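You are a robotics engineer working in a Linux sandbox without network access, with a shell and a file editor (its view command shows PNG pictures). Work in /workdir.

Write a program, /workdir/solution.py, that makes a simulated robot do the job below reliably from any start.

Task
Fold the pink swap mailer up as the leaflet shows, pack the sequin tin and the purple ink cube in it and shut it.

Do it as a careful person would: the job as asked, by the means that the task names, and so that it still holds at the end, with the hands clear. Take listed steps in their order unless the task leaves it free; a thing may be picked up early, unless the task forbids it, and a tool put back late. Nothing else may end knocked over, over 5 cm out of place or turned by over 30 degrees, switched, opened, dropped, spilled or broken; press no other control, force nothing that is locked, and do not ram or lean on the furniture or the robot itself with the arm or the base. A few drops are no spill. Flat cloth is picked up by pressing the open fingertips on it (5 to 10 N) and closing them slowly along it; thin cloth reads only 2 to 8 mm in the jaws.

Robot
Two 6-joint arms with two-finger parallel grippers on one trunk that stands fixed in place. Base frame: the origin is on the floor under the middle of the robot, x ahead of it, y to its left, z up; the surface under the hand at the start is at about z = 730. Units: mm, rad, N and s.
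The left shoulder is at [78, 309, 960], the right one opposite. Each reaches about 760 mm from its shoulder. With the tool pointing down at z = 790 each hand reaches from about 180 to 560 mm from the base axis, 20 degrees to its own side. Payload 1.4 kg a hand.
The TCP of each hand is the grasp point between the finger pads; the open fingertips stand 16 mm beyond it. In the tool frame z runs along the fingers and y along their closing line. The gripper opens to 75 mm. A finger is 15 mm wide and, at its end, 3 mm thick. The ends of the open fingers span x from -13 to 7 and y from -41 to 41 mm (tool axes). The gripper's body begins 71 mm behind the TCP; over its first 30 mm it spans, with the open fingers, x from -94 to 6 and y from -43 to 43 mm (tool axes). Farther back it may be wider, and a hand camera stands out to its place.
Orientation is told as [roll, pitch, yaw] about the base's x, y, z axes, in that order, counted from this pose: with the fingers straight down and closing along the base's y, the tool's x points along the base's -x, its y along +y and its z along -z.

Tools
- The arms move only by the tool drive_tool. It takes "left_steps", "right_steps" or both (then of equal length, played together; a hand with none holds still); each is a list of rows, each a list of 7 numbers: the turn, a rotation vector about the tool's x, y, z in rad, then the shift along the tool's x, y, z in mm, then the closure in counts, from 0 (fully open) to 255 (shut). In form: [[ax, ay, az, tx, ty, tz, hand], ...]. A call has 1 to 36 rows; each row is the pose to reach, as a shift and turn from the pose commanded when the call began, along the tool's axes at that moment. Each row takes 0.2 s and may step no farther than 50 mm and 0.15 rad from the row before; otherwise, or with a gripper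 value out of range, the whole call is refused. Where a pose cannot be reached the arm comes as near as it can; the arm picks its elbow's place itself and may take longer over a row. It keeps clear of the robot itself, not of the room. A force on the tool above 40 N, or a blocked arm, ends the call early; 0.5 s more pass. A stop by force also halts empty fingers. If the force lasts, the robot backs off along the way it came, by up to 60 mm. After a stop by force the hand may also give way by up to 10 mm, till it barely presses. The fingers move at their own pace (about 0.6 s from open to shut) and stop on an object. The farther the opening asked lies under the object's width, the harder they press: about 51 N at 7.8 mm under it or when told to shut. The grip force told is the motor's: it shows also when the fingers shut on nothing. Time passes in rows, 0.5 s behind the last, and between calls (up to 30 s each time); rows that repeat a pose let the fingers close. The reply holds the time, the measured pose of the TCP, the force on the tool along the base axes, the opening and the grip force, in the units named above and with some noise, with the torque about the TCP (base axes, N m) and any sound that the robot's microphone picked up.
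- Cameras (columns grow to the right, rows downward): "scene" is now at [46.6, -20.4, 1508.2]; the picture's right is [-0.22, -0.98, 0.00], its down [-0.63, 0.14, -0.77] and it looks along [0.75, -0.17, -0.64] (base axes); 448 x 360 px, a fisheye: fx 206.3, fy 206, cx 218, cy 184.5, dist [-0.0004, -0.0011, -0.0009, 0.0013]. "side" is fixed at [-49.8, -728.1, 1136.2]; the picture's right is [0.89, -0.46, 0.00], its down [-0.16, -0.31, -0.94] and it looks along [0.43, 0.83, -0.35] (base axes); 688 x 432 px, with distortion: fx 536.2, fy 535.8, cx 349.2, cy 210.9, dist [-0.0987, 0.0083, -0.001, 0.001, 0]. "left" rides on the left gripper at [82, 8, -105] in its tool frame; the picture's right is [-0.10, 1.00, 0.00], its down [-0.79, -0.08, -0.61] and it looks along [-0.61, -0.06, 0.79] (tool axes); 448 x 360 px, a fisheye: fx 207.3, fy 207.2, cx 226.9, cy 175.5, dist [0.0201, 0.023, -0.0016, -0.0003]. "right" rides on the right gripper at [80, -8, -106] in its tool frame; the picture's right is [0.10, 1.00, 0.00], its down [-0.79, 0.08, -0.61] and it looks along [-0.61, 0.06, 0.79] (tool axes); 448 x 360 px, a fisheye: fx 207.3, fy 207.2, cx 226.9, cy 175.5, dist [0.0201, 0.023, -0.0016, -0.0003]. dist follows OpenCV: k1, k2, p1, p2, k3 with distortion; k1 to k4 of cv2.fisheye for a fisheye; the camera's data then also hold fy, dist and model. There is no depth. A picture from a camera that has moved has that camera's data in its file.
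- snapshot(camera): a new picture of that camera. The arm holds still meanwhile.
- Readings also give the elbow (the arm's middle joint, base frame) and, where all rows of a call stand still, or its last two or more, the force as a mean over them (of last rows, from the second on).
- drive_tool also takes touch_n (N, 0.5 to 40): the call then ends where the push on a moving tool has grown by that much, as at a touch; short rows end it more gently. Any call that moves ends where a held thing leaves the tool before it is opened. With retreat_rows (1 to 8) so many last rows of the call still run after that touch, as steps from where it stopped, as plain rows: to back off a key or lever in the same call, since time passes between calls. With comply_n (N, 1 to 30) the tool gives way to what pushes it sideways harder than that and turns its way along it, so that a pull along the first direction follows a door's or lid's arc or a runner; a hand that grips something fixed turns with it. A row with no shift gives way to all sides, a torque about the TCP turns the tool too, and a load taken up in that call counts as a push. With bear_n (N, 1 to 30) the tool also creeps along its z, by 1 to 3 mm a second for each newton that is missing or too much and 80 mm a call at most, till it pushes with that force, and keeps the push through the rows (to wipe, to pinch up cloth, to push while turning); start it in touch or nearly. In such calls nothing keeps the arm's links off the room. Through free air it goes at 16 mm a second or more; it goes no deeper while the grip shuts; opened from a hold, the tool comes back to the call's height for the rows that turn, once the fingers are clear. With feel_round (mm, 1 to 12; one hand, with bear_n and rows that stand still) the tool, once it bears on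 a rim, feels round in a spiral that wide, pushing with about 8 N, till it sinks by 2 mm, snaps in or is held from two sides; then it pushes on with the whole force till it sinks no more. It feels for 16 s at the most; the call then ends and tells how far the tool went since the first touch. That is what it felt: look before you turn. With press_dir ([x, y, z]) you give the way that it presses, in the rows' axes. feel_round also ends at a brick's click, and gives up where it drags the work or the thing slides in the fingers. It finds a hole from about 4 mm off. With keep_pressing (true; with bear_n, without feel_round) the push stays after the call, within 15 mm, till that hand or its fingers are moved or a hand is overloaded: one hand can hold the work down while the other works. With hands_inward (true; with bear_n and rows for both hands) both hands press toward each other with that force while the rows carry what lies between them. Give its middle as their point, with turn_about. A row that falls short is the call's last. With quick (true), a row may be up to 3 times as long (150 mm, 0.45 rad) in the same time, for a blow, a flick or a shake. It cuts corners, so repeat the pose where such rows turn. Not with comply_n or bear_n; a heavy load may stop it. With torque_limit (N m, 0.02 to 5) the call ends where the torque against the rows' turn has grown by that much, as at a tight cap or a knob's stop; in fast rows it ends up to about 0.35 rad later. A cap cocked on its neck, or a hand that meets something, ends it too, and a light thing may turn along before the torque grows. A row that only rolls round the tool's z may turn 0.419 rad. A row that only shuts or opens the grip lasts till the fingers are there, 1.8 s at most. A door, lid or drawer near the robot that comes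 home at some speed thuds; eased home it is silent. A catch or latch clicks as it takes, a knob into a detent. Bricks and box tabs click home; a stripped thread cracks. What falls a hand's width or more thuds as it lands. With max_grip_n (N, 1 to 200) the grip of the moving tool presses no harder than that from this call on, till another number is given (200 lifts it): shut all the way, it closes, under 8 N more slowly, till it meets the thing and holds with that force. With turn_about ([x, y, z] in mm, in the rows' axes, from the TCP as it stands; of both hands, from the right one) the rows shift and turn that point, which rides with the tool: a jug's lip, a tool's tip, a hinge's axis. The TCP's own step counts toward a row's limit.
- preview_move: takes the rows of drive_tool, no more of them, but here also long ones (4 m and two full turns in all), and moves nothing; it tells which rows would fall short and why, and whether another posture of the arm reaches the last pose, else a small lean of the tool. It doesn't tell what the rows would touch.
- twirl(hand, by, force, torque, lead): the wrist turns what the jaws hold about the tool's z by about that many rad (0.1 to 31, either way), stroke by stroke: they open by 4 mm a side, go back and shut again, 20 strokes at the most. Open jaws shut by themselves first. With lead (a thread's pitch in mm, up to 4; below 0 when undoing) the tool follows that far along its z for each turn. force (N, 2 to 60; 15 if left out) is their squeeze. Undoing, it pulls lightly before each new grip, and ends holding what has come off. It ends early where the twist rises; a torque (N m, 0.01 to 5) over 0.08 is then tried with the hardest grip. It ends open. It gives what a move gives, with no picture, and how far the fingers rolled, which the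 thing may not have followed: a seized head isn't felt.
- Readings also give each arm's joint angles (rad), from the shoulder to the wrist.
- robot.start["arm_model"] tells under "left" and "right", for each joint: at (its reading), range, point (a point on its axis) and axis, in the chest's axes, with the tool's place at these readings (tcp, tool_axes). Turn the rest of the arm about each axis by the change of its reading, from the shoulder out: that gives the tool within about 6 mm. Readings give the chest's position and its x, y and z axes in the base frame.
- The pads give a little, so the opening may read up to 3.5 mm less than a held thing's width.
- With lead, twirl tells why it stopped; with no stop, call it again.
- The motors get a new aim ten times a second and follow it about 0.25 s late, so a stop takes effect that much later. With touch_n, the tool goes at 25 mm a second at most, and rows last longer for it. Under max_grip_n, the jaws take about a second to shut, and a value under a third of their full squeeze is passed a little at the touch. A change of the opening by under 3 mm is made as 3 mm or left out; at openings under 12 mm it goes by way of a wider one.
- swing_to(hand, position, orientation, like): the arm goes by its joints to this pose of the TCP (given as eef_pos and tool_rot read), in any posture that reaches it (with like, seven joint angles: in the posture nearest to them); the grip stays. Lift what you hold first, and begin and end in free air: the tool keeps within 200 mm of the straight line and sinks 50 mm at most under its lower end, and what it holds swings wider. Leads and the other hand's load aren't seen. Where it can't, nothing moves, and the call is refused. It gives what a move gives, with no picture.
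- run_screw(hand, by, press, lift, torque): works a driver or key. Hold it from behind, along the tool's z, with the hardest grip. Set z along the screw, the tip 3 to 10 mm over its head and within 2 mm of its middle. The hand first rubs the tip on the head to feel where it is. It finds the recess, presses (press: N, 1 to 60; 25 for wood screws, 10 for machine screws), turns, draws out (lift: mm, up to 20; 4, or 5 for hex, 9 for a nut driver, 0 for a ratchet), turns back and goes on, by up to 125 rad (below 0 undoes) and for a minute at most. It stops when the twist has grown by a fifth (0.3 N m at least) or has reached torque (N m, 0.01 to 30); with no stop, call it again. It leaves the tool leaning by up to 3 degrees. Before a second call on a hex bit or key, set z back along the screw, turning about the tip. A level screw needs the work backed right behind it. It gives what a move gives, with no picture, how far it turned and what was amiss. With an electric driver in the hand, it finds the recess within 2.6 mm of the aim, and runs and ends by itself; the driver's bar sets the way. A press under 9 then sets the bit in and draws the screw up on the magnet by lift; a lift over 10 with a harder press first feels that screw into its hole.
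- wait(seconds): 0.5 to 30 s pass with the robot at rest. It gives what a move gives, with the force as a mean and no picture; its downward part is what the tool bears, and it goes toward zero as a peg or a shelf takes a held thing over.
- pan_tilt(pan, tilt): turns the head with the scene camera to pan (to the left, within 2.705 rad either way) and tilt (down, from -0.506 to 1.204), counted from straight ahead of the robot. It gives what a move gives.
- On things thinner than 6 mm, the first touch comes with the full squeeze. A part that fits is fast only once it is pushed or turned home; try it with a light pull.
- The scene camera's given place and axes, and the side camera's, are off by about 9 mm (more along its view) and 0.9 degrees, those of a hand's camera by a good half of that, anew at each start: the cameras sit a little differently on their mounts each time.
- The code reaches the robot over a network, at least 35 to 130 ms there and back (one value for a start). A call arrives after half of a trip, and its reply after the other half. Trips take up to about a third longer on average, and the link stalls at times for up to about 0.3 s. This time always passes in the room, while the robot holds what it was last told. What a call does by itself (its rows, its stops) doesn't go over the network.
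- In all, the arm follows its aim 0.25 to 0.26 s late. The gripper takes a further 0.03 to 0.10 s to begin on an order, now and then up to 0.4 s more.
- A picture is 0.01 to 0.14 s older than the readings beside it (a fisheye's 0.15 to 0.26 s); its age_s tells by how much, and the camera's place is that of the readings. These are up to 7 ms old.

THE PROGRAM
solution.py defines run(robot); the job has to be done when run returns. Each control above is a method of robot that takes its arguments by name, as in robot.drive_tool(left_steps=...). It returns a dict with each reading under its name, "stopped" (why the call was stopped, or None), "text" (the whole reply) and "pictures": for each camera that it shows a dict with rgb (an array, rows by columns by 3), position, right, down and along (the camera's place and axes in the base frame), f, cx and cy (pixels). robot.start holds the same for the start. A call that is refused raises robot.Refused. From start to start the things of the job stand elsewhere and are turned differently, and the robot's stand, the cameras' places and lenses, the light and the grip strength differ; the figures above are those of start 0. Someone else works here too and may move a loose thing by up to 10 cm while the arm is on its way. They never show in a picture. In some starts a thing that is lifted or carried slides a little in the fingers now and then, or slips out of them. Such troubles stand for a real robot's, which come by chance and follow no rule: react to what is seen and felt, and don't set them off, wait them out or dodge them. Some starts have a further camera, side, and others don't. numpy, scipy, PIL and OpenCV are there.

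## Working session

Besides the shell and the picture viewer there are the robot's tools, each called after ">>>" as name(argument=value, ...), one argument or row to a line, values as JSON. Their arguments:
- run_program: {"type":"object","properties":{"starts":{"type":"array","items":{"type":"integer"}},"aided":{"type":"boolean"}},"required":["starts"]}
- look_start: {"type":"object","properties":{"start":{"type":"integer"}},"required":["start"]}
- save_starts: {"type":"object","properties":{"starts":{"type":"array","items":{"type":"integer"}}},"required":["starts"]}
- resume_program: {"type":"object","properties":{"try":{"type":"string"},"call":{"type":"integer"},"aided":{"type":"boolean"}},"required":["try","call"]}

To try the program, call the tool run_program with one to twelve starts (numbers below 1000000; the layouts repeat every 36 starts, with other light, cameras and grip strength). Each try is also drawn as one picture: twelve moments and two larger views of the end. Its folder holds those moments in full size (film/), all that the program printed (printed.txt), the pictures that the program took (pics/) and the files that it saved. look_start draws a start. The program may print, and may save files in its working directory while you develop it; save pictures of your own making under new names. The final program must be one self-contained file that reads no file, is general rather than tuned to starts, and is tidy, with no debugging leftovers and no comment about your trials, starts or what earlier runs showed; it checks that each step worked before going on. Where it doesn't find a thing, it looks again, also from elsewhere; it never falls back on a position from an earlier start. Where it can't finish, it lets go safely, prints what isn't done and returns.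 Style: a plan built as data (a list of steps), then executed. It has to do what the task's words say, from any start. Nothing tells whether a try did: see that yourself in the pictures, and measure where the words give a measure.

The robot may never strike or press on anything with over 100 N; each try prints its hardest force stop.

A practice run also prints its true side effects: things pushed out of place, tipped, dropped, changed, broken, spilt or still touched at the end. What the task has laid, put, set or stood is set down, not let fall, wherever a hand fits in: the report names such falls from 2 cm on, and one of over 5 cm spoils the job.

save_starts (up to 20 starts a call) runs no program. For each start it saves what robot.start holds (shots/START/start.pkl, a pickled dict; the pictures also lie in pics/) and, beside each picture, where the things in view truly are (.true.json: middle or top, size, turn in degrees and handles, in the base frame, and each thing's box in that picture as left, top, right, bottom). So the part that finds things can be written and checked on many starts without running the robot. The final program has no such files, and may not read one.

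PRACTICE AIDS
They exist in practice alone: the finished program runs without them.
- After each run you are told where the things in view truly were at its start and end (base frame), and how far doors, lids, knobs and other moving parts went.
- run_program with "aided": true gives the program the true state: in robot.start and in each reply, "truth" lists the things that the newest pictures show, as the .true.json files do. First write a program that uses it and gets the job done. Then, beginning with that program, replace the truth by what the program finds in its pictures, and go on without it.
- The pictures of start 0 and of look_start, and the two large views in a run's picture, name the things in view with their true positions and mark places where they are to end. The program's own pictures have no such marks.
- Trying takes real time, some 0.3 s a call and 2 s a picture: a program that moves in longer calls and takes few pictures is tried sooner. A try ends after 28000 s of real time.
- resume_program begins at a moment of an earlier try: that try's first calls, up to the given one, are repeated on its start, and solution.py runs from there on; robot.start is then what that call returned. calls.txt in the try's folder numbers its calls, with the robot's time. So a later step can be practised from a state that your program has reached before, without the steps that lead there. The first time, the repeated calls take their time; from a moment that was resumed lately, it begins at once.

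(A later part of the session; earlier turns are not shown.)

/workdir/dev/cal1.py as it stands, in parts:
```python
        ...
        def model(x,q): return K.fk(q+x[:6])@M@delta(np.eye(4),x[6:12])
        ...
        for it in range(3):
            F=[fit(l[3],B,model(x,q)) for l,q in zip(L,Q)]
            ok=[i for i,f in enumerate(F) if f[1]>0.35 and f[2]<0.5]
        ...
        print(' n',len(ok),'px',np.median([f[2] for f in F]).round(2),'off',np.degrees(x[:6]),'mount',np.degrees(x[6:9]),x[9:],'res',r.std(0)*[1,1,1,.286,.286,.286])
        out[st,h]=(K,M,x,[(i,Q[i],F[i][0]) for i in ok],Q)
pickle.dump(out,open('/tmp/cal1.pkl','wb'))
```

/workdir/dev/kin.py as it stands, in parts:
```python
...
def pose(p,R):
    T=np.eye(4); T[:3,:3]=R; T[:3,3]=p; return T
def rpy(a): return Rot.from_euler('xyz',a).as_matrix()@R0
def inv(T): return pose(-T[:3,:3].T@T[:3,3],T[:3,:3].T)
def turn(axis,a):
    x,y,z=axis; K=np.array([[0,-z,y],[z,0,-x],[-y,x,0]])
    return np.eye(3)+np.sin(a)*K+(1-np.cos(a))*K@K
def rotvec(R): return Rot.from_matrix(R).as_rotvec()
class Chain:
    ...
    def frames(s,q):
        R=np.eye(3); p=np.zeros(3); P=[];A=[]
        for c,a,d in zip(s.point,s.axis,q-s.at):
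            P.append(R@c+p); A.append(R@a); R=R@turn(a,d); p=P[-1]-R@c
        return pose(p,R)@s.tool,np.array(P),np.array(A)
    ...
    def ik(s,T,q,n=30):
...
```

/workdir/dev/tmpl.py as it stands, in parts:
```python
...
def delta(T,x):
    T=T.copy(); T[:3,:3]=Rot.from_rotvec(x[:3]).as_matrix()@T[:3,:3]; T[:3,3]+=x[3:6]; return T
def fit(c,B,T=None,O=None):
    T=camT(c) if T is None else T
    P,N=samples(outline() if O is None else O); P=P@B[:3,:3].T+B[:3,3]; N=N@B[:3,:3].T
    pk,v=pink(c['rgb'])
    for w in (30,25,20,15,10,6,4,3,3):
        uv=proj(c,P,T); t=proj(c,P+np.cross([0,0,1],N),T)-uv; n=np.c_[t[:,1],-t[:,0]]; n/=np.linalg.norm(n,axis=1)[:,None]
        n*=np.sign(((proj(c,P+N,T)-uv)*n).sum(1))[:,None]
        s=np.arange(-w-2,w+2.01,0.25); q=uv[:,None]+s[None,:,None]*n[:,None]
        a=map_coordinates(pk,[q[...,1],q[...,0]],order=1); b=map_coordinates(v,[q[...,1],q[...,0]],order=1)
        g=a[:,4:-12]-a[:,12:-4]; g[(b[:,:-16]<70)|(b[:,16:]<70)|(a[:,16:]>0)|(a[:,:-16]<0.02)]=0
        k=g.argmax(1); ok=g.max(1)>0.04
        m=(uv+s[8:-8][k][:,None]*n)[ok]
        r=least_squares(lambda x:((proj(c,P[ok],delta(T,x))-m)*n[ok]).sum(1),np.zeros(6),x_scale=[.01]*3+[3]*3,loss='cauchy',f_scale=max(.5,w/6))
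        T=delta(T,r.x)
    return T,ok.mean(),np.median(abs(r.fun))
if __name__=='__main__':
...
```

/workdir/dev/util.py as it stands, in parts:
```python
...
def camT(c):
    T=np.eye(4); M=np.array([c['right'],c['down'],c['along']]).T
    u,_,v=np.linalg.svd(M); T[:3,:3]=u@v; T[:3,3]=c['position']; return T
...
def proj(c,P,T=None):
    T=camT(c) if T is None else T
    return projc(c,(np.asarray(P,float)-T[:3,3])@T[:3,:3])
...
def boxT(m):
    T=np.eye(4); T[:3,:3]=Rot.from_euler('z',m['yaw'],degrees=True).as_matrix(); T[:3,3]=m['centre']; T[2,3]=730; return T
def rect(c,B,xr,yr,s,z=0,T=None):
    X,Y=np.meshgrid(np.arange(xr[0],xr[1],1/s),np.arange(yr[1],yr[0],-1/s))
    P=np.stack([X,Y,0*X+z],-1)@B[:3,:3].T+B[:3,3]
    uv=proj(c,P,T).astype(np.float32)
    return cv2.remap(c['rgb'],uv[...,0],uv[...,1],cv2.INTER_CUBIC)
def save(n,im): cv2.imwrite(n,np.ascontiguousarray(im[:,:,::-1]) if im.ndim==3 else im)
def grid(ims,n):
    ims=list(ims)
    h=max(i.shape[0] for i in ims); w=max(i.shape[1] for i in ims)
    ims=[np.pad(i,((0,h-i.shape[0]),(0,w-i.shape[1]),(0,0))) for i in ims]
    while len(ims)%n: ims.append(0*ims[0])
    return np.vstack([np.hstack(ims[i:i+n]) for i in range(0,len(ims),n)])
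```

```bash
cd /workdir/dev; cat > cal2.py <<'EOF'
from tmpl import *
from kin import *
import copy
out=pickle.load(open('/tmp/cal1.pkl','rb'))
groups={'off':(6,0.1),'mrot':(3,.01),'mpos':(3,5),'base':(3,8),'brot':(2,.01),'gain':(6,.02),'lash':(6,.01),'len':(4,3),'sag':(4,.02)}
def grav(K,q):
    F,P,A=K.frames(q)
    ms=[((P[1]+P[2])/2,1.4,1),((P[2]+P[3])/2,1.0,2),(P[4],.4,3),(P[5],.4,4),((F@[-44,0,-100,1])[:3],.7,5)]
    return np.array([sum(m*np.cross(c-P[j],[0,0,-9.8])@A[j]/1000 for c,m,l in ms if l>=j) for j in range(6)])
for use in (['off','mrot','mpos'],['off','mrot','mpos','base'],['off','mrot','mpos','base','brot'],['off','mrot','mpos','gain'],['off','mrot','mpos','lash'],['off','mrot','mpos','len'],['off','mrot','mpos','sag'],['off','mrot','mpos','lash','sag'],['off','mrot','mpos','lash','sag','base'],list(groups)):
  print(use)
  for key,(K,M,x0,D,Q) in out.items():
    sig=np.concatenate([[groups[g][1]]*groups[g][0] for g in use])
    G={i:grav(K,q) for i,q,T in D}
    def un(x):
        p={g:np.zeros(n) for g,(n,_) in groups.items()};k=0
        for g in use: p[g]=x[k:k+groups[g][0]];k+=groups[g][0]
        return p
    def res(x):
        p=un(x); r=[]
        for i,q,Tm in D:
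            sg=np.sign(q-Q[i-1]) if i else 0*q
            F,P,A=K.frames(q+p['off']+p['gain']*(q-np.mean(Q,0))+p['lash']*sg+np.r_[0,p['sag']*G[i][1:5]/[5,5,1,1],0])
            u=np.diff(P,axis=0)[1:]; u/=np.linalg.norm(u,axis=1)[:,None]
            F[:3,3]+=p['base']+p['len']@u
            Rb=Rot.from_rotvec(np.r_[p['brot'],0]).as_matrix(); F=pose(P[0]-Rb@P[0],Rb)@F
            Mm=M@delta(np.eye(4),np.r_[p['mrot'],p['mpos']])
            Fm=Tm@inv(Mm)
            r.append(np.r_[Fm[:3,3]-F[:3,3],200*rotvec(Fm[:3,:3]@F[:3,:3].T)])
        return np.array(r)
    x=least_squares(lambda x:np.r_[res(x).ravel(),x/sig],0*sig,x_scale=sig).x
    print('  ',key,res(x).std(0)*[1,1,1,.286,.286,.286])
    if len(use)>5:
        print('      ',{g:list((v*(57.3 if groups[g][1]<1 else 1)).round(1).tolist()) for g,v in un(x).items() if g in use})
EOF
time python3 cal2.py
```

```text
['off', 'mrot', 'mpos']
   (2, 'left') [2.43 3.26 3.14 0.38 0.52 0.32]
   (2, 'right') [1.79 2.8  1.64 0.33 0.33 0.38]
   (8, 'left') [2.23 3.26 2.84 0.51 0.43 0.34]
   (8, 'right') [1.29 1.71 0.95 0.31 0.25 0.34]
['off', 'mrot', 'mpos', 'base']
   (2, 'left') [2.16 1.7  1.49 0.29 0.2  0.3 ]
   (2, 'right') [1.63 1.69 1.39 0.3  0.28 0.34]
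   (8, 'left') [2.04 2.05 1.08 0.29 0.3  0.32]
   (8, 'right') [1.16 1.51 0.94 0.27 0.23 0.34]
['off', 'mrot', 'mpos', 'base', 'brot']
   (2, 'left') [2.06 1.7  1.45 0.27 0.21 0.28]
   (2, 'right') [1.46 1.56 1.08 0.25 0.26 0.27]
   (8, 'left') [1.98 1.89 1.13 0.31 0.29 0.33]
   (8, 'right') [1.1  1.55 0.85 0.28 0.23 0.3 ]
['off', 'mrot', 'mpos', 'gain']
   (2, 'left') [2.01 2.75 1.36 0.51 0.45 0.36]
   (2, 'right') [1.45 1.8  1.62 0.31 0.39 0.45]
   (8, 'left') [2.31 2.61 1.24 0.63 0.35 0.35]
   (8, 'right') [1.32 1.35 0.72 0.3  0.25 0.33]
['off', 'mrot', 'mpos', 'lash']
   (2, 'left') [2.3  3.3  2.55 0.44 0.49 0.34]
   (2, 'right') [1.83 2.36 1.76 0.3  0.33 0.38]
   (8, 'left') [2.03 3.19 2.48 0.59 0.43 0.35]
   (8, 'right') [1.17 1.73 0.94 0.3  0.25 0.28]
['off', 'mrot', 'mpos', 'len']
   (2, 'left') [2.33 2.3  1.64 0.33 0.48 0.31]
   (2, 'right') [1.58 2.25 1.58 0.35 0.29 0.34]
   (8, 'left') [2.46 2.18 1.48 0.47 0.41 0.35]
   (8, 'right') [1.28 1.72 0.91 0.31 0.26 0.34]
['off', 'mrot', 'mpos', 'sag']
   (2, 'left') [2.04 3.1  1.51 0.56 0.43 0.34]
   (2, 'right') [1.7  2.69 1.56 0.35 0.33 0.38]
   (8, 'left') [2.12 3.   1.11 0.67 0.36 0.35]
   (8, 'right') [1.17 1.65 0.75 0.34 0.22 0.34]
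['off', 'mrot', 'mpos', 'lash', 'sag']
   (2, 'left') [2.01 3.09 1.53 0.56 0.44 0.35]
   (2, 'right') [1.8  2.28 1.55 0.33 0.34 0.38]
   (8, 'left') [2.06 2.95 1.15 0.68 0.35 0.35]
   (8, 'right') [1.1  1.62 0.7  0.34 0.22 0.28]
['off', 'mrot', 'mpos', 'lash', 'sag', 'base']
   (2, 'left') [1.98 1.5  1.17 0.31 0.25 0.3 ]
       {'off': [-1.3, -2.2, 1.0, -4.4, -1.4, -2.4], 'mrot': [-0.1, -0.1, -0.1], 'mpos': [0.1, 2.9, -8.6], 'base': [-16.2, -6.2, -2.3], 'lash': [-0.1, -0.0, -0.0, -0.1, 0.0, 0.1], 'sag': [0.8, 0.1, 0.2, 0.6]}
   (2, 'right') [1.49 1.52 1.22 0.26 0.3  0.35]
       {'off': [0.6, -0.6, 0.4, 1.9, 1.3, -8.3], 'mrot': [-0.2, 0.2, 0.0], 'mpos': [0.6, 0.0, 2.9], 'base': [9.8, 6.4, -4.5], 'lash': [-0.1, 0.0, 0.0, 0.1, -0.1, 0.0], 'sag': [0.2, 0.2, -0.2, 0.7]}
   (8, 'left') [1.83 1.79 0.94 0.34 0.22 0.3 ]
       {'off': [0.1, -1.3, 0.8, -5.1, 3.3, 5.8], 'mrot': [-0.2, 0.1, 0.1], 'mpos': [-3.8, 0.8, -3.6], 'base': [-17.6, -4.8, 2.3], 'lash': [-0.2, -0.1, -0.1, -0.0, -0.1, 0.1], 'sag': [0.5, -0.2, 0.6, 0.1]}
   (8, 'right') [1.05 1.49 0.74 0.31 0.2  0.28]
       {'off': [-0.2, 0.2, -0.6, 0.8, -0.0, -0.9], 'mrot': [0.3, -0.3, -0.2], 'mpos': [-1.1, 9.5, 0.9], 'base': [4.8, -0.8, -2.7], 'lash': [-0.1, -0.0, -0.0, -0.0, -0.0, -0.1], 'sag': [0.1, 0.8, 0.1, 0.4]}
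['off', 'mrot', 'mpos', 'base', 'brot', 'gain', 'lash', 'len', 'sag']
   (2, 'left') [1.86 1.39 0.64 0.26 0.23 0.27]
       {'off': [-1.2, 1.3, 0.9, -3.9, -1.9, -2.2], 'mrot': [-0.1, -0.1, -0.1], 'mpos': [0.6, 4.5, -10.2], 'base': [-15.2, -5.8, -6.6], 'brot': [0.5, -0.2], 'gain': [-0.3, 0.7, -1.3, -1.4, -0.4, -0.0], 'lash': [-0.1, -0.0, -0.0, -0.1, 0.1, 0.0], 'len': [4.3, -0.6, -2.5, 2.3], 'sag': [-0.9, 0.2, -0.8, 0.2]}
   (2, 'right') [1.16 1.15 0.67 0.23 0.26 0.26]
       {'off': [0.8, -1.1, 1.1, 1.5, 0.5, -7.7], 'mrot': [-0.2, 0.2, 0.1], 'mpos': [-0.8, 3.5, -0.4], 'base': [16.8, 10.1, -4.5], 'brot': [-1.1, -0.4], 'gain': [-0.3, 0.2, 0.4, 0.6, -0.2, 0.2], 'lash': [-0.1, -0.0, 0.1, 0.1, -0.0, -0.1], 'len': [-2.4, -5.9, 1.0, 3.6], 'sag': [0.4, -0.8, 0.5, 0.2]}
   (8, 'left') [1.77 1.43 0.87 0.32 0.19 0.31]
       {'off': [0.2, 0.7, 1.6, -5.5, 3.1, 5.9], 'mrot': [-0.3, 0.1, 0.1], 'mpos': [-3.6, 5.2, -7.8], 'base': [-15.4, -5.3, 3.0], 'brot': [-0.1, -0.6], 'gain': [-0.8, 0.1, -0.8, -0.3, -0.4, 0.3], 'lash': [-0.1, -0.1, -0.1, -0.0, -0.0, 0.0], 'len': [2.0, -0.4, 2.4, 5.9], 'sag': [-0.2, -0.8, 0.7, -0.0]}
   (8, 'right') [1.13 1.18 0.61 0.29 0.21 0.25]
       {'off': [-0.2, 0.0, -1.0, 1.5, -0.4, -0.8], 'mrot': [0.2, -0.3, -0.2], 'mpos': [-1.8, 10.9, -0.0], 'base': [7.1, 0.7, -5.7], 'brot': [-0.1, -0.5], 'gain': [-0.6, -0.4, 0.2, -0.2, -0.3, 0.0], 'lash': [-0.0, -0.0, -0.0, 0.0, -0.0, -0.1], 'len': [-1.9, -3.1, -0.3, -0.7], 'sag': [0.5, 0.4, -0.1, 0.1]}
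real	0m31.157s
user	0m31.300s
sys	0m0.048s
```

```bash
cd /workdir/dev; cat > v1.py <<'EOF'
from tmpl import *
from kin import *
out=pickle.load(open('/tmp/cal1.pkl','rb'))
acc=0;W=0;ims=[]
for st in (2,8):
    s,m,log,sc=pickle.load(open(f'../runs/005_start{st}/log.pkl','rb'))
    B=boxT(m)
    for h in ('left','right'):
        L=[l for l in log if l[0]==h]
        for i,q,T in out[st,h][3]:
            c=L[i][3]
            im=rect(c,B,(-200,200),(-115,255),3,1,T).astype(np.float32)
            X,Y=np.meshgrid(np.arange(-200,200,1/3),np.arange(255,-115,-1/3))
            cp=(inv(B)@T)[:3,3]; d=np.sqrt((X-cp[0])**2+(Y-cp[1])**2+cp[2]**2)
            w=(cp[2]/d**3)**3*cv2.erode((im.mean(2)>90).astype(np.uint8),np.ones((25,25)))
            acc=acc+im*w[...,None];W=W+w
        lo=np.argsort([l[1][2,3] for l in L])
        i=[k for k in lo if k%3][0]
        ims.append(cv2.resize(L[i][3]['rgb'][::-1,::-1],None,fx=1.5,fy=1.5,interpolation=cv2.INTER_CUBIC))
save('/tmp/b.png',grid(ims,2))
acc=acc[:,1:]+acc[:,:0:-1];W=W[:,1:]+W[:,:0:-1]
im=np.clip(acc/W[...,None],0,255)
pk=im[...,0]-im[...,1]
big=cv2.resize(pk,None,fx=4,fy=4,interpolation=cv2.INTER_CUBIC)
print(np.median(pk[pk>20]),np.median(pk[pk<10]))
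cs=cv2.findContours((big>(np.median(pk[pk>20])+np.median(pk[pk<10]))/2).astype(np.uint8),cv2.RETR_CCOMP,cv2.CHAIN_APPROX_NONE)[0]
for c in cs:
    if len(c)<200: continue
    p=(cv2.approxPolyDP(c,5,True)[:,0]+.5)/4-.5
    p=np.c_[(p[:,0]+1)/3-200,255-p[:,1]/3]; print(p[p[:,0]>-1].round(1).tolist())
EOF
python3 v1.py
```

```text
58.29176107098755 -10.126796904581255
[[-0.5, -87.8], [4.5, -89.0], [7.9, -91.4], [9.4, -93.5], [10.7, -97.1], [12.9, -98.3], [72.5, -98.5], [76.4, -98.2], [81.0, -96.8], [96.0, -96.0], [100.6, -95.0], [122.4, -82.3], [124.0, -80.5], [124.4, -59.3], [123.9, -56.9], [121.3, -53.5], [121.8, -52.3], [126.5, -51.3], [129.1, -49.0], [130.9, -48.3], [173.0, -46.2], [177.2, -45.6], [178.5, -44.6], [179.0, -41.7], [179.0, -12.8], [180.7, -4.7], [180.6, 6.9], [179.0, 13.0], [178.9, 44.2], [177.6, 45.6], [175.2, 46.2], [130.4, 49.0], [128.3, 50.4], [127.4, 52.2], [121.8, 53.0], [121.3, 54.0], [124.3, 58.9], [124.6, 75.3], [124.0, 82.4], [100.3, 96.2], [80.0, 97.7], [75.1, 100.6], [75.4, 101.3], [85.3, 106.0], [93.0, 113.1], [99.6, 121.7], [105.3, 130.8], [110.3, 140.5], [111.6, 145.2], [111.5, 177.0], [110.6, 179.5], [108.6, 181.0], [75.6, 192.4], [73.0, 194.0], [71.2, 197.6], [68.9, 199.0], [67.9, 200.5], [67.7, 216.6], [67.0, 222.4], [65.2, 227.9], [60.5, 234.3], [54.5, 238.3], [45.9, 240.3]]
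[[75.9, 10.7], [77.0, 10.0], [77.4, 8.5], [77.4, -7.1], [76.7, -9.2], [75.0, -9.8], [74.0, -8.5], [73.6, 2.6], [74.3, 9.3]]
[]
```

View /tmp/b.png

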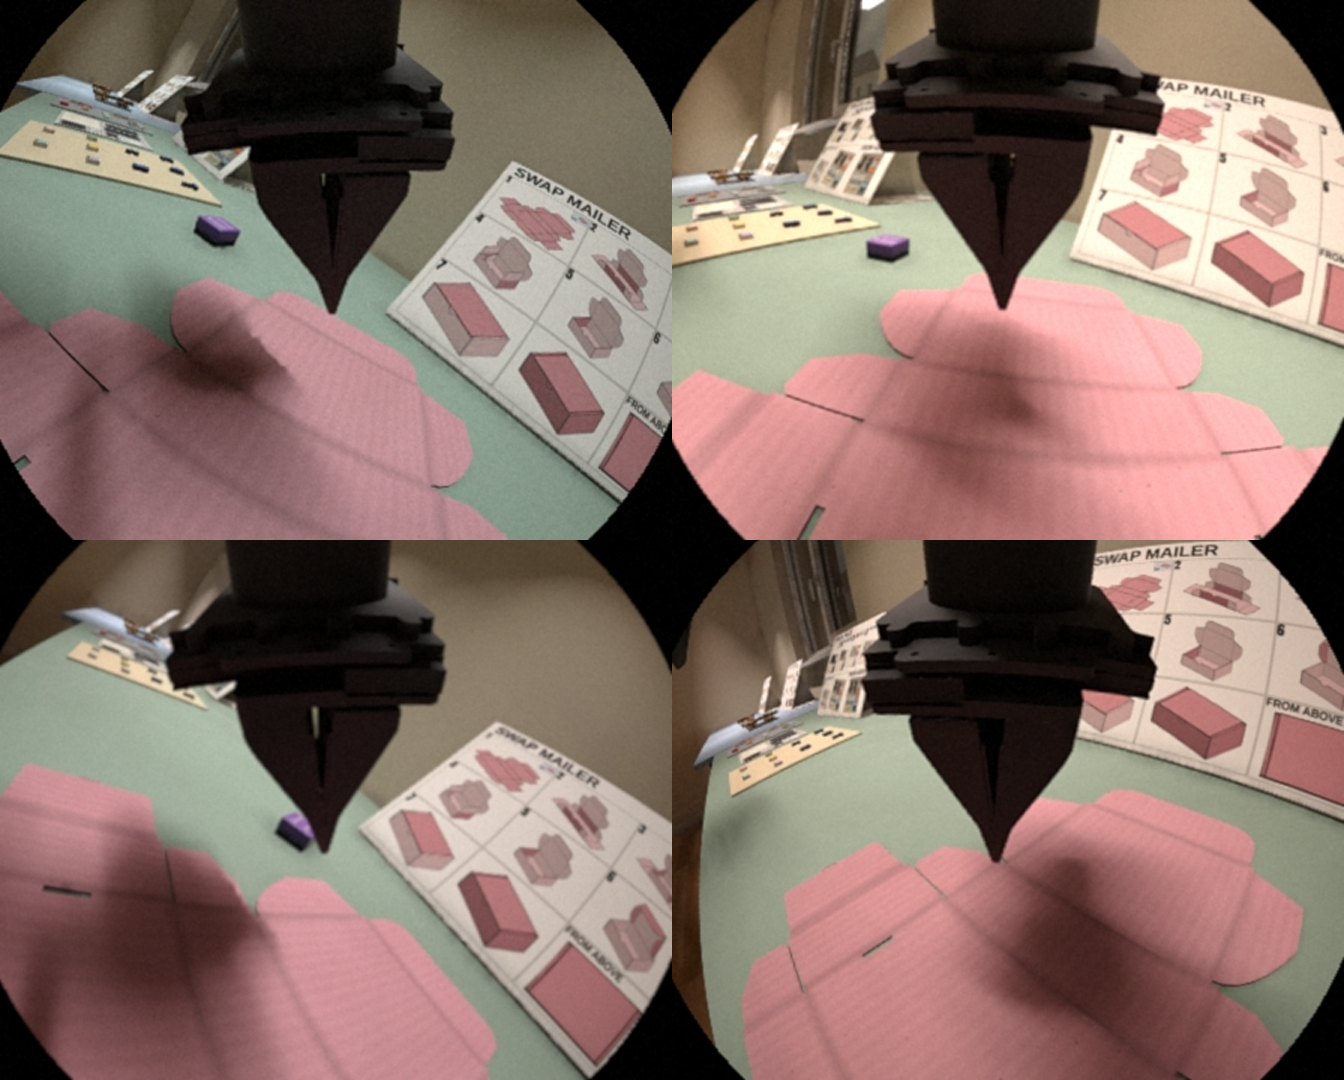

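```bash
cd /workdir/dev; python3 - <<'EOF'
import re
s=open('tmpl.py').read()
s=re.sub(r"HALF=.*\n","HALF=[(0,-88),(4.5,-89),(8,-91.4),(10.3,-95),(11,-98.7),(78.5,-98.7),(78.6,-97.5),(100,-96),(124.4,-82),(124.4,-57),(121,-53),(122,-52.3),(128.5,-52.3),(128.8,-49),(133.7,-48.7),(179,-45.8),(179,-11),(181.5,-8),(181.5,0),(181.5,8),(179,11),(179,45.8),(133.7,48.7),(128.8,49),(128.5,52.3),(122,52.3),(121,53),(124.4,57),(124.4,82),(100,96),(78.6,97.5),(73,101),(85.3,106),(93,113.1),(99.6,121.7),(105.3,130.8),(111.6,143),(111.6,180),(73,193.5),(72,198.3),(67.8,198.5),(67.8,218),(65.2,227.9),(60.5,234.3),(54.5,238.3),(46,240.4),(0,240.4)]\n",s)
open('tmpl.py','w').write(s.replace("return T,ok.mean(),np.median(abs(r.fun))","fit.last=(P[ok],m,n[ok],r.fun)\n    return T,ok.mean(),np.median(abs(r.fun))"))
s=open('cal1.py').read()
s=s.replace("F=[fit(l[3],B,model(x,q)) for l,q in zip(L,Q)]","F=[fit(l[3],B,model(x,q))+(fit.last,) for l,q in zip(L,Q)]").replace("(i,Q[i],F[i][0]) for i in ok],Q)","(i,K.ik(TR[i],Q[i])[0],F[i][0]) for i in ok],Q,[F[i][3] for i in ok],L[0][3])")
open('cal1.py','w').write(s)
s=open('cal2.py').read()
s=s.replace("'sag':(4,.02)}","'sag':(4,.02),'lens':(3,2),'k':(1,.02)}").replace("(K,M,x0,D,Q)","(K,M,x0,D,Q,E,cam)").replace("for i,q,Tm in D:","c=dict(cam);c['f']+=p['lens'][0];c['fy']+=p['lens'][0];c['cx']+=p['lens'][1];c['cy']+=p['lens'][2];c['dist']=c['dist']+[p['k'][0],0,0,0]\n        for (i,q,Tm),(PP,mm,nn,e) in zip(D,E):")
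s=s.replace("r.append(np.r_[Fm[:3,3]-F[:3,3],200*rotvec(Fm[:3,:3]@F[:3,:3].T)])","r.append(((proj(c,PP,F@Mm)-mm)*nn).sum(1)[abs(e)<1.2])").replace("return np.array(r)","return np.concatenate(r)").replace("res(x).std(0)*[1,1,1,.286,.286,.286]","res(x).std().round(3),np.concatenate([e[3][abs(e[3])<1.2] for e in E]).std().round(3),end=''").replace("  print(use)","  print();print(use)").replace("res(x).ravel()","res(x)*.5")
s=re.sub(r"for use in .*\n","b=['off','mrot','mpos']\nfor use in (b,b+['base'],b+['base','lens'],b+['base','sag'],b+['base','lash'],b+['base','gain'],b+['base','len'],b+['base','brot'],list(groups)):\n",s).replace("print('      ',","print('\\n      ',")
open('cal2.py','w').write(s)
EOF
python3 cal1.py | grep ' n '; python3 cal2.py
```

```text
 n 30 px 0.24 off [ 0.83 -2.36  4.56 -6.16 -0.51 -0.55] mount [ 0.08 -0.11 -0.11] [ 0.82  2.91 -8.94] res [2.38 3.98 3.05 0.39 0.57 0.3 ]
 n 30 px 0.24 off [ 0.35  1.69 -2.34  2.67  1.3  -8.49] mount [-0.06  0.18  0.1 ] [ 0.99 -1.79  7.72] res [1.98 2.79 1.84 0.28 0.24 0.3 ]
 n 30 px 0.24 off [ 2.34 -2.18  3.66 -6.07  4.35  7.72] mount [ 0.16 -0.11  0.01] [-2.8   1.68 -6.33] res [2.41 3.95 2.53 0.46 0.51 0.3 ]
 n 30 px 0.24 off [-0.61  0.97 -0.3   0.78  0.04 -1.31] mount [ 0.31 -0.23 -0.14] [-1.03  8.84  2.08] res [1.34 2.05 1.18 0.24 0.22 0.3 ]

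['off', 'mrot', 'mpos']
   (2, 'left') 2.387 0.288   (2, 'right') 1.339 0.313   (8, 'left') 1.854 0.311   (8, 'right') 1.042 0.261
['off', 'mrot', 'mpos', 'base']
   (2, 'left') 1.329 0.288   (2, 'right') 1.053 0.313   (8, 'left') 1.031 0.311   (8, 'right') 0.833 0.261
['off', 'mrot', 'mpos', 'base', 'lens']
   (2, 'left') 1.24 0.288   (2, 'right') 1.017 0.313   (8, 'left') 1.01 0.311   (8, 'right') 0.806 0.261
['off', 'mrot', 'mpos', 'base', 'sag']
   (2, 'left') 1.124 0.288   (2, 'right') 1.027 0.313   (8, 'left') 0.905 0.311   (8, 'right') 0.691 0.261
['off', 'mrot', 'mpos', 'base', 'lash']
   (2, 'left') 1.304 0.288   (2, 'right') 0.979 0.313   (8, 'left') 0.959 0.311   (8, 'right') 0.757 0.261
['off', 'mrot', 'mpos', 'base', 'gain']
   (2, 'left') 1.021 0.288   (2, 'right') 0.989 0.313   (8, 'left') 0.87 0.311   (8, 'right') 0.642 0.261
['off', 'mrot', 'mpos', 'base', 'len']
   (2, 'left') 1.121 0.288   (2, 'right') 0.986 0.313   (8, 'left') 0.921 0.311   (8, 'right') 0.688 0.261
['off', 'mrot', 'mpos', 'base', 'brot']
   (2, 'left') 1.226 0.288   (2, 'right') 0.898 0.313   (8, 'left') 0.981 0.311   (8, 'right') 0.682 0.261
['off', 'mrot', 'mpos', 'base', 'brot', 'gain', 'lash', 'len', 'sag', 'lens', 'k']
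   (2, 'left') 0.742 0.288
       {'off': [-1.4, -2.8, 5.8, -4.8, -2.0, -2.2], 'mrot': [-0.1, -0.1, -0.1], 'mpos': [0.9, 4.2, -9.9], 'base': [-15.3, -9.7, -7.9], 'brot': [1.0, -0.3], 'gain': [0.0, 0.6, -3.0, -2.4, -0.2, -0.0], 'lash': [-0.0, -0.0, -0.0, 0.0, 0.0, -0.1], 'len': [11.9, 7.7, 5.1, 6.7], 'sag': [-0.8, -0.2, -0.6, 0.7], 'lens': [-1.4, -0.0, -0.4], 'k': [0.0]}
   (2, 'right') 0.649 0.313
       {'off': [0.8, 3.5, 1.5, -1.0, 0.4, -7.5], 'mrot': [0.1, 0.0, -0.0], 'mpos': [-0.5, 2.8, 2.3], 'base': [18.1, 10.6, 3.2], 'brot': [-0.7, -1.0], 'gain': [0.7, 1.0, 0.7, 2.2, 0.1, -0.0], 'lash': [-0.1, -0.0, -0.0, -0.1, -0.0, -0.1], 'len': [-4.1, -8.6, -3.0, 4.1], 'sag': [-0.7, -1.8, 2.0, 1.1], 'lens': [0.6, -0.6, -0.2], 'k': [-0.4]}
   (8, 'left') 0.792 0.311
       {'off': [0.6, -2.4, 2.1, -4.9, 3.3, 6.1], 'mrot': [-0.2, -0.0, 0.0], 'mpos': [-3.5, 2.9, -1.7], 'base': [-12.9, -5.0, -2.9], 'brot': [-0.5, -0.9], 'gain': [0.1, -0.5, -0.5, -0.7, -0.6, -0.0], 'lash': [-0.1, -0.0, 0.0, 0.0, -0.1, -0.1], 'len': [-0.2, -0.9, 0.8, 2.5], 'sag': [0.8, -0.4, 0.3, 0.4], 'lens': [-0.6, -0.4, 1.5], 'k': [-0.3]}
   (8, 'right') 0.418 0.261
       {'off': [-0.0, -1.0, 0.7, 1.0, -0.4, -0.5], 'mrot': [0.0, -0.3, -0.1], 'mpos': [-2.0, 8.9, 1.1], 'base': [7.8, 1.9, -6.1], 'brot': [-0.1, -1.0], 'gain': [-0.3, -0.0, -0.1, 0.0, -0.8, -0.0], 'lash': [-0.1, -0.0, 0.0, 0.0, 0.0, -0.0], 'len': [-1.7, -1.2, 1.5, -0.8], 'sag': [0.5, 0.2, 0.5, -0.2], 'lens': [0.9, 0.2, 0.4], 'k': [-0.1]}
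```

```bash
cd /workdir; cat > solution.py <<'EOF'
import sys,pickle,time; sys.path.insert(0,'/workdir/dev')
from kin import *
def run(robot):
    s=robot.start
    H=('left','right')
    cmd={h:pose(s[h+'_eef_pos'],rpy(s[h+'_tool_rot'])) for h in H}
    def go(h,T,g=0,**k):
        D=inv(cmd[h])@T; rv=rotvec(D[:3,:3]); d=D[:3,3]
        n=int(max(np.linalg.norm(rv)/0.12,np.linalg.norm(d)/30))+1
        rows=[list(rv*min(i,n)/n)+list(d*min(i,n)/n)+[g] for i in range(1,n+5)]
        r=robot.drive_tool(**{h+'_steps':rows},**k); cmd[h]=T
        print(r['stopped'],r[h+'_eef_pos'],g,r[h+'_finger_gap'])
        return r
    log=[]
    p=np.array([230,-520,990.]); v=p+[0,0,30]-s['pictures']['side']['position']; v/=np.linalg.norm(v)
    x=np.cross(v,[0,0,-1]); x/=np.linalg.norm(x); z=np.cross(x,v)
    for R in (np.c_[x,v,z],np.c_[-v,x,z]):
        if R[:,0]@[1,-1,0]>0.5: R=R*[-1,-1,1]
        for g in (255,128,0):
            r=go('right',pose(p,R),g)
            log.append((r,robot.snapshot(camera='side')['pictures']['side'],robot.snapshot(camera='right')['pictures']['right']))
    pickle.dump(log,open('log.pkl','wb'))
EOF
```

```text
(no output)
```

>>> run_program(
  starts=[0],
  aided=true,
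)

```text
start 0: the program ran to its end; ended at 16 s after 18 calls; force stops 0; side effects: none; picture: runs/006_start0/film.png
truly, at the start (base frame, mm): pink swap mailer middle [412.0, -37.0, 731.0], turned 48.0 degrees; sequin tin middle [276.0, -311.0, 739.0], turned 41.0 degrees; pink swap mailer inside top [409.0, -35.0, 732.0], turned 48.0 degrees; purple ink cube middle [468.0, 210.0, 739.0], turned -111.0 degrees; pink swap mailer left front ear middle [399.0, -161.0, 731.0], turned to -0.0 degrees (shut 90.0, open 0.0); pink swap mailer left inner wall middle [307.0, -153.0, 731.0], turned to -0.0 degrees (shut 90.0, open 0.0); pink swap mailer left wall top middle [324.0, -134.0, 731.0], turned to -0.0 degrees (shut 90.0, open 0.0); pink swap mailer left outer wall middle [342.0, -115.0, 731.0], turned to -0.0 degrees (shut 90.0, open 0.0); teal pennant middle [282.0, 485.0, 738.0], turned -90.0 degrees; purple pennant middle [352.0, 460.0, 738.0], turned -90.0 degrees; pink swap mailer front wall middle [468.0, -87.0, 731.0], turned to 0.0 degrees (shut 90.0, open 0.0); pink swap mailer left back ear middle [291.0, -62.0, 731.0], turned to 0.0 degrees (shut 90.0, open 0.0); yellow pennant middle [352.0, 535.0, 738.0], turned -90.0 degrees; pink pennant middle [282.0, 585.0, 738.0], turned -90.0 degrees; beige release board middle [387.0, 532.0, 732.0], turned -90.0 degrees; letter r sticker middle [422.0, 485.0, 738.0], turned -90.0 degrees
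truly, at the end (base frame, mm): pink swap mailer middle [412.0, -37.0, 731.0], turned 48.0 degrees; sequin tin middle [276.0, -311.0, 739.0], turned 41.0 degrees; pink swap mailer inside top [409.0, -35.0, 732.0], turned 48.0 degrees; purple ink cube middle [468.0, 210.0, 739.0], turned -111.0 degrees; teal pennant middle [282.0, 485.0, 738.0], turned -90.0 degrees; purple pennant middle [352.0, 460.0, 738.0], turned -90.0 degrees; yellow pennant middle [352.0, 535.0, 738.0], turned -90.0 degrees; pink pennant middle [282.0, 585.0, 738.0], turned -90.0 degrees; beige release board middle [387.0, 532.0, 732.0], turned -90.0 degrees; letter r sticker middle [422.0, 485.0, 738.0], turned -90.0 degrees; letter c sticker middle [422.0, 585.0, 738.0], turned -90.0 degrees; letter t sticker middle [492.0, 460.0, 738.0], turned -90.0 degrees; letter u sticker middle [492.0, 535.0, 738.0], turned -90.0 degrees; pink swap mailer right lid wing middle [361.0, 131.0, 731.0], turned to 0.0 degrees (shut 90.0, open 0.0); pink swap mailer tuck flap middle [250.0, 111.0, 731.0], turned to -0.0 degrees (shut 90.0, open 0.0); layout page middle [382.0, 800.0, 731.0], turned -90.0 degrees
truly, parts that move: pink swap mailer left front ear turns from 90 (shut) to 0 (open) degrees: -0 at the start, -0 to -0 on the way, -0 at the end; pink swap mailer left inner wall turns from 90 (shut) to 0 (open) degrees: -0 at the start, -0 to -0 on the way, -0 at the end; pink swap mailer left wall top turns from 90 (shut) to 0 (open) degrees: -0 at the start, -0 to -0 on the way, -0 at the end; pink swap mailer left outer wall turns from 90 (shut) to 0 (open) degrees: -0 at the start, -0 to -0 on the way, -0 at the end; pink swap mailer front wall turns from 90 (shut) to 0 (open) degrees: 0 at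 the start, 0 to 0 on the way, 0 at the end; pink swap mailer left back ear turns from 90 (shut) to 0 (open) degrees: 0 at the start, 0 to 0 on the way, 0 at the end; pink swap mailer right lid wing turns from 90 (shut) to 0 (open) degrees: 0 at the start, 0 to 0 on the way, 0 at the end; pink swap mailer tuck flap turns from 90 (shut) to 0 (open) degrees: -0 at the start, -0 to -0 on the way, -0 at the end
None [232.3, -520.5, 990.5] 255 0.0
None [232.3, -520.8, 990.5] 128 36.9
None [232.4, -520.8, 990.5] 0 74.9
None [230.6, -520.7, 989.3] 255 0.0
None [230.0, -520.3, 989.1] 128 36.9
None [230.2, -520.8, 989.1] 0 74.9
```

```bash
cd /workdir/dev; python3 - <<'EOF'
from util import *
from kin import *
log=pickle.load(open('../runs/006_start0/log.pkl','rb'))
ims=[]
for i in (0,3,5):
    r,c,_=log[i]; T=pose(r['right_eef_pos'],rpy(r['right_tool_rot']))
    B=T@(pose([0,0,0],np.c_[[1,0,0],[0,0,-1],[0,1,0]]) if i<3 else pose([0,0,0],np.c_[[0,1,0],[0,0,-1],[-1,0,0]]))
    xr=(-110,20) if i<3 else ((-50,50) if i==3 else (-80,80))
    im=(255*(rect(c,B,xr,(-30,130),3.8)/255.)**.5).astype(np.uint8)
    for x in range(xr[0],xr[1],10):
        for y in range(-30,130,10): cv2.circle(im,(int((x-xr[0])*3.8),int((130-y)*3.8)),3 if x%50==0 and y%50==0 else 1,(255,0,0),-1)
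    ims.append(im)
save('/tmp/a.png',np.hstack(ims))
EOF
```

```text
(no output)
```

View /tmp/a.png

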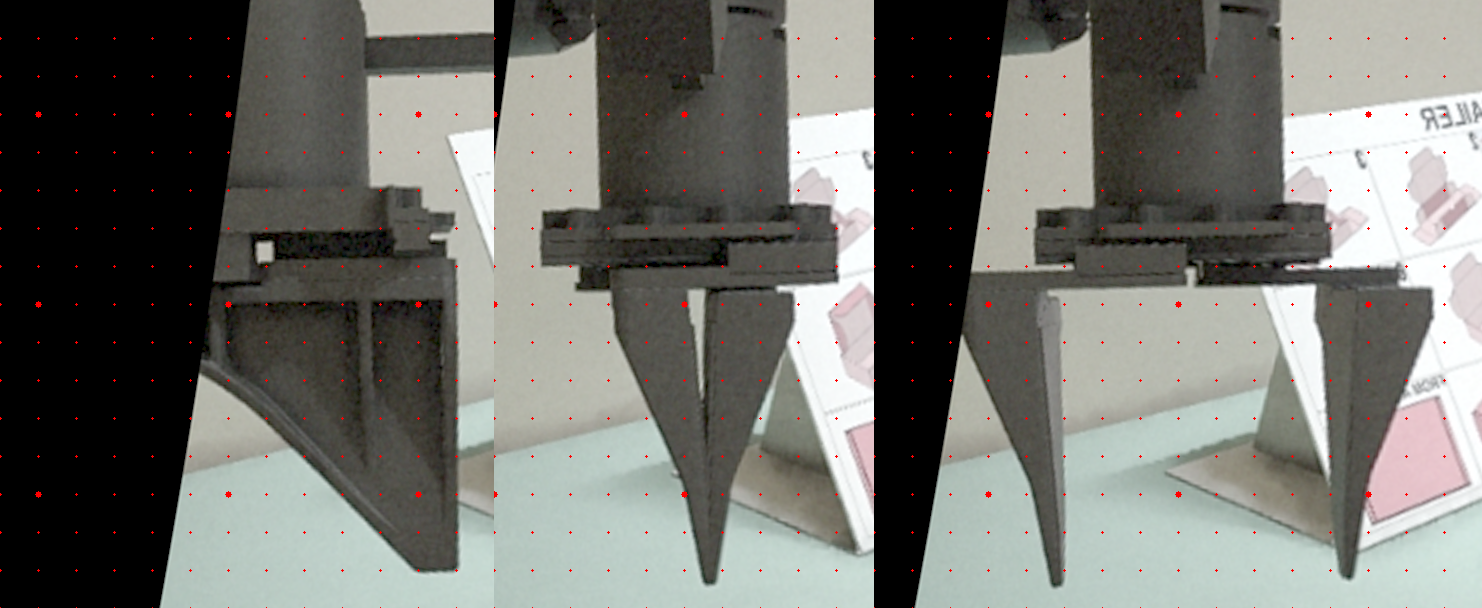

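```bash
cd /workdir/dev; cat > cal3.py <<'EOF'
from tmpl import *
from kin import *
out=pickle.load(open('/tmp/cal1.pkl','rb'))
QM=np.array([0,.7,1.4,.7,1.57,0])
def gen(K,q,x,sg):
    R=np.eye(3);p=np.zeros(3);J=np.zeros((6,len(x)));cols=[]
    for j in range(6):
        c=K.point[j];a=K.axis[j];u=q[j]-QM[j]
        P=R@(c+x[9*j+3:9*j+6])+p
        R1=R@Rot.from_rotvec(x[9*j:9*j+3]).as_matrix()
        f=np.array([u,u*u/2,sg[j]])
        cols.append((P,R,R1@a,f))
        R=R1@turn(a,q[j]-K.at[j]+x[9*j+6:9*j+9]@f); p=P-R@c
    F=pose(p,R)@K.tool; Rt=F[:3,:3]
    F=F@pose(x[57:60],Rot.from_rotvec(x[54:57]).as_matrix())
    for j,(P,R,a,f) in enumerate(cols):
        d=F[:3,3]-P
        J[:3,9*j:9*j+3]=R; J[3:,9*j:9*j+3]=np.cross(R.T,d).T; J[3:,9*j+3:9*j+6]=R
        J[:,9*j+6:9*j+9]=np.outer(np.r_[a,np.cross(a,d)],f)
    J[:3,54:57]=Rt;J[3:,57:60]=Rt
    return F,J
def prior(K,rot=.7,tr=3,gain=.015,quad=.01,lash=.001,base=8,tool=5):
    C=np.zeros((60,60))
    for j in range(6):
        C[9*j:9*j+3,9*j:9*j+3]=np.radians(rot)**2*np.eye(3)+np.radians([1.5,2,2,4,4,5][j])**2*np.outer(K.axis[j],K.axis[j])
        C[9*j+3:9*j+9,9*j+3:9*j+9]=np.diag(np.r_[[base if j==0 else tr]*3,gain,quad,lash]**2)
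    C[54:,54:]=np.diag(np.r_[[.01]*3,[tool]*3]**2)
    return C
def meas(key):
    K,M,x0,D,Q,E,cam=out[key]; Z=[]
    for (i,q,Tm),(PP,mm,nn,e) in zip(D,E):
        F=Tm@inv(M); ok=abs(e)<1.2
        f=lambda d:((proj(cam,PP,delta(F,d)@M)-mm)*nn).sum(1)[ok]
        A=np.array([(f(d)-f(0*d))/1e-4 for d in np.eye(6)*1e-4]).T
        Z.append((q,np.sign(q-Q[i-1]) if i else 0*q,F,np.linalg.inv(A.T@A)))
    return K,M,Z
def solve(K,Z,C,n=(1.5,.3,.001)):
    x=np.zeros(60)
    for it in range(4):
        A=[];b=[];ld=0
        for q,sg,Fm,S in Z:
            F,J=gen(K,q,x,sg); e=np.r_[rotvec(Fm[:3,:3]@F[:3,:3].T),Fm[:3,3]-F[:3,3]]
            L=np.linalg.inv(np.linalg.cholesky(S*n[0]**2+np.diag([n[2]]*3+[n[1]]*3)**2)); ld-=2*np.log(np.diag(L)).sum()
            A.append(L@J);b.append(L@(e+J@x))
        A=np.vstack(A);b=np.concatenate(b); G=A@C@A.T+np.eye(len(b))
        x=C@A.T@np.linalg.solve(G,b)
    return x,b@np.linalg.solve(G,b)+np.linalg.slogdet(G)[1]+ld
if __name__=='__main__':
    MS={k:meas(k) for k in out}
    hp=dict(rot=.7,tr=3,gain=.015,quad=.01,lash=.001,base=8,tool=5); n=[1.5,.3,.001]
    def ev(hp,n): return sum(solve(K,Z,prior(K,**hp),n)[1] for K,M,Z in MS.values())
    best=ev(hp,n);print(best)
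    for it in range(3):
        for k in list(hp)+[0,1,2]:
            for f in (.55,1.6):
                h2=dict(hp);n2=list(n)
                if k in hp:h2[k]*=f
                else:n2[k]*=f
                e=ev(h2,n2)
                if e<best: best,hp,n=e,h2,n2;break
        print(best,hp,n)
    cal={}
    for key,(K,M,Z) in MS.items():
        for m in (3,6,10,20,30):
            x,_=solve(K,Z[:m],prior(K,**hp),n)
            e=np.array([Fm[:3,3]-gen(K,q,x,sg)[0][:3,3] for q,sg,Fm,S in Z[20:]]);print(key,m,np.sqrt((e**2).mean(0)))
        cal[key]=(x,M)
        print(np.round(x[:54].reshape(6,9)*np.r_[[57.3]*3,1,1,1,[57.3]*3],1),x[54:])
    pickle.dump(cal,open('cal.pkl','wb'))
EOF
time python3 cal3.py
```

```text
-2436.8169672729528
-2656.1340289932405 {'rot': 0.385, 'tr': 3, 'gain': 0.00825, 'quad': 0.0055000000000000005, 'lash': 0.001, 'base': 8, 'tool': 5} [2.4000000000000004, 0.48, 0.00055]
-2707.2998814690127 {'rot': 0.385, 'tr': 1.6500000000000001, 'gain': 0.00825, 'quad': 0.0055000000000000005, 'lash': 0.00055, 'base': 8, 'tool': 5} [2.4000000000000004, 0.768, 0.00030250000000000003]
-2795.236946696614 {'rot': 0.385, 'tr': 0.9075000000000002, 'gain': 0.00825, 'quad': 0.0055000000000000005, 'lash': 0.00055, 'base': 8, 'tool': 5} [1.3200000000000003, 0.768, 0.00048400000000000006]
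(2, 'left') 3 [3.38 2.42 2.67]
(2, 'left') 6 [1.08 2.02 0.71]
(2, 'left') 10 [0.94 1.61 0.69]
(2, 'left') 20 [1.46 1.25 0.68]
(2, 'left') 30 [1.19 0.93 0.46]
[[  0.4  -0.4   1.4 -13.1  -7.   -4.4   0.1   0.   -0.1]
 [  1.   -0.8   0.1   0.2  -0.1  -0.1   0.6   0.4  -0. ]
 [ -1.2   1.7  -0.3   0.1  -0.1   1.9  -0.5  -0.3  -0. ]
 [  2.5  -3.8  -0.1  -0.5  -0.6  -0.2  -0.5  -0.3  -0. ]
 [ -1.4  -1.2  -0.   -0.1  -0.3  -0.4  -0.4   0.    0. ]
 [ -0.1   0.2  -2.1   0.1  -0.6   0.3  -0.1   0.1  -0. ]] [ 0.   -0.    0.    2.86  0.79 -7.97]
(2, 'right') 3 [1.98 3.07 2.43]
(2, 'right') 6 [1.2  3.14 1.04]
(2, 'right') 10 [1.14 1.31 0.66]
(2, 'right') 20 [1.01 1.26 0.57]
(2, 'right') 30 [0.85 1.06 0.46]
[[-0.6 -1.   0.5 10.6  5.9 -3.8  0.1  0.1 -0.1]
 [-0.4  0.3  0.  -0.5 -0.5 -0.1 -0.2 -0.1 -0. ]
 [-0.3  0.3 -0.  -0.  -0.2 -0.4 -0.4  0.4  0. ]
 [-0.8  1.2  0.1 -1.2 -1.   0.1 -0.2  0.5 -0. ]
 [-0.2 -0.2 -0.1 -0.2 -0.3  0.3 -0.4 -0.1 -0. ]
 [-0.1 -0.   7.7 -0.5  0.2 -0.1  0.  -0.2 -0. ]] [-0.   -0.   -0.   -2.86  0.65  3.1 ]
(8, 'left') 3 [4.26 5.69 4.49]
(8, 'left') 6 [3.61 4.14 3.58]
(8, 'left') 10 [1.74 2.24 1.03]
(8, 'left') 20 [1.06 1.7  0.91]
(8, 'left') 30 [0.96 1.32 0.71]
[[ -0.4  -0.5   0.1 -14.7  -5.   -1.3  -0.1  -0.   -0.1]
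 [  0.5  -0.2   0.   -0.6   0.   -0.   -0.    0.2  -0. ]
 [  0.1   1.   -0.5   0.   -0.2   0.4  -0.6  -0.1   0. ]
 [ -1.3  -4.5  -0.3  -1.    0.1  -0.1  -0.7  -0.3   0. ]
 [  3.3  -1.1  -0.1  -0.5  -0.    0.1  -0.4   0.1  -0. ]
 [  0.1  -0.    6.   -0.6  -0.2   0.1  -0.    0.2  -0. ]] [-0.   -0.   -0.    1.22 -3.72 -4.28]
(8, 'right') 3 [1.38 3.17 1.29]
(8, 'right') 6 [1.59 2.05 0.7 ]
(8, 'right') 10 [1.16 1.89 0.61]
(8, 'right') 20 [1.03 1.84 0.56]
(8, 'right') 30 [0.88 1.6  0.56]
[[-0.2 -0.6 -0.1  6.5  1.7 -6.1 -0.2 -0.2 -0.1]
 [-0.4  0.1 -0.  -0.6 -0.2 -0.1 -0.2 -0.  -0. ]
 [-0.2  0.3 -0.1 -0.1  0.1 -0.  -0.5 -0.1  0. ]
 [-0.7  0.9  0.1 -0.8 -0.3 -0.  -0.4 -0.2 -0. ]
 [ 0.6  0.4 -0.  -0.1  0.1  0.3 -0.5  0.  -0. ]
 [-0.1  0.   0.6 -0.3  0.5  0.2  0.   0.1 -0. ]] [ 0.    0.    0.   -8.01 -1.89 -4.85]
real	0m13.531s
user	0m26.418s
sys	0m0.187s
```

```bash
cd /workdir/dev; cat > fing.py <<'EOF'
from tmpl import *
from kin import *
def finger_pts(gap,prof):
    g=gap/2; P=[];N=[]
    xf,xb,t0,t1,t2,zt=prof
    for s in (1,-1):
        for z in np.linspace(13,-9,8): P.append([xf,s*(g+t0+(16-z)/28*(t1-t0)),z]);N.append([0,s,0.17])
        for z in np.linspace(-18,-44,8): P.append([xf,s*(g+t1+(-12-z)/40*(t2-t1)),z]);N.append([0,s,0.4])
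        for z in np.linspace(12,-12,8): P.append([xb-(16-z)*.95,s*g,z]);N.append([0,-s,0])
        for y in (.8,1.,1.2,1.4): P.append([xf,s*(g+y),zt]);N.append([0,0,1])
    return np.array(P),np.array(N)
def fitfing(c,M,gap,prof=(6.5,-4,2.2,7,23,16)):
    P,N=finger_pts(gap,prof); v=cv2.GaussianBlur(c['rgb'].astype(np.float32).mean(2),(0,0),.5); x=np.zeros(6)
    tip=N[:,2]==1
    for it,w in enumerate((9,5,10,3,3)):
        T=delta(M,x)
        uv=proj(c,P,T); tg=np.where((N[:,2]==0)[:,None],[.95,0,1],np.cross([1,0,0],N)); t=proj(c,P+tg*.1,T)-uv; n=np.c_[t[:,1],-t[:,0]]; n/=np.linalg.norm(n,axis=1)[:,None]
        n*=np.sign(((proj(c,P+N*.1,T)-uv)*n).sum(1))[:,None]
        s=np.arange(-w-2,w+2.01,0.25); q=uv[:,None]+s[None,:,None]*n[:,None]
        a=map_coordinates(v,[q[...,1],q[...,0]],order=1)
        g=a[:,12:-4]-a[:,4:-12]; g[a[:,:-16]>90]=0
        k=g.argmax(1); ok=(g.max(1)>15)&(~tip|(it>1))
        wt=np.clip(g-.6*g.max(1)[:,None],0,None)*(abs(np.arange(g.shape[1])-k[:,None])<8)+1e-9
        m=uv+((wt*s[8:-8]).sum(1)/wt.sum(1))[:,None]*n
        r=least_squares(lambda x:np.r_[((proj(c,P,delta(M,x))-m)*n).sum(1)[ok],x/[.01,.01,.01,8,8,8]],x,x_scale=[.01]*3+[3]*3,loss='soft_l1',f_scale=.5)
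        x=r.x
    e=((proj(c,P,delta(M,x))-m)*n).sum(1); e[~ok]=np.nan
    return x,e
if __name__=='__main__':
    X=[];E=[]
    for s in range(36):
        d=pickle.load(open(f'../shots/{s}/start.pkl','rb'))
        for h in ('left','right'):
            c=d['pictures'][h]; M=inv(pose(d[h+'_eef_pos'],rpy(d[h+'_tool_rot'])))@camT(c)
            x,e=fitfing(c,M,d[h+'_finger_gap']); X.append(x);E.append(e)
            if s in (2,8): print(s,h,x[:3]*57.3,x[3:],np.nanstd(e))
    X=np.array(X);X[:,:3]*=57.3
    print(X[::2].mean(0),X[1::2].mean(0),X.std(0)); print(np.nanmedian(E,0).reshape(2,-1)); print(np.sort(np.nanstd(E,1))[::6])
EOF
python3 fing.py
```

```text
2 left [-0.01  1.06 -0.24] [ 0.93 -0.1  -5.8 ] 0.26648056722499835
2 right [-0.04  0.98 -0.04] [-3.81  0.57  3.25] 0.31430804495091585
8 left [ 0.07  1.02 -0.24] [-0.06 -3.97 -2.2 ] 0.3140833191790792
8 right [ 0.34  1.13 -0.51] [-9.06 -2.04 -2.7 ] 0.2810333211733869
[-0.12  0.97 -0.09 -2.21  0.28  1.82] [ 0.07  0.99 -0.1  -3.93 -0.01  1.41] [0.52 0.43 0.26 4.29 2.64 4.97]
[[-0.01  0.03  0.03  0.04  0.08  0.1   0.12  0.13 -0.04 -0.04 -0.04 -0.05 -0.07 -0.06 -0.07 -0.08 -0.39 -0.37 -0.37 -0.28  0.02  0.33  0.64  0.96  0.13  0.1   0.07  0.05]
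 [-0.1  -0.05 -0.02  0.01  0.04  0.09  0.13  0.13 -0.06 -0.04 -0.05 -0.05 -0.02 -0.01 -0.01 -0.01 -0.39 -0.37 -0.38 -0.28  0.02  0.3   0.6   0.96  0.04 -0.   -0.03 -0.05]]
[0.22 0.25 0.26 0.27 0.28 0.28 0.29 0.3  0.3  0.31 0.32 0.34]
```

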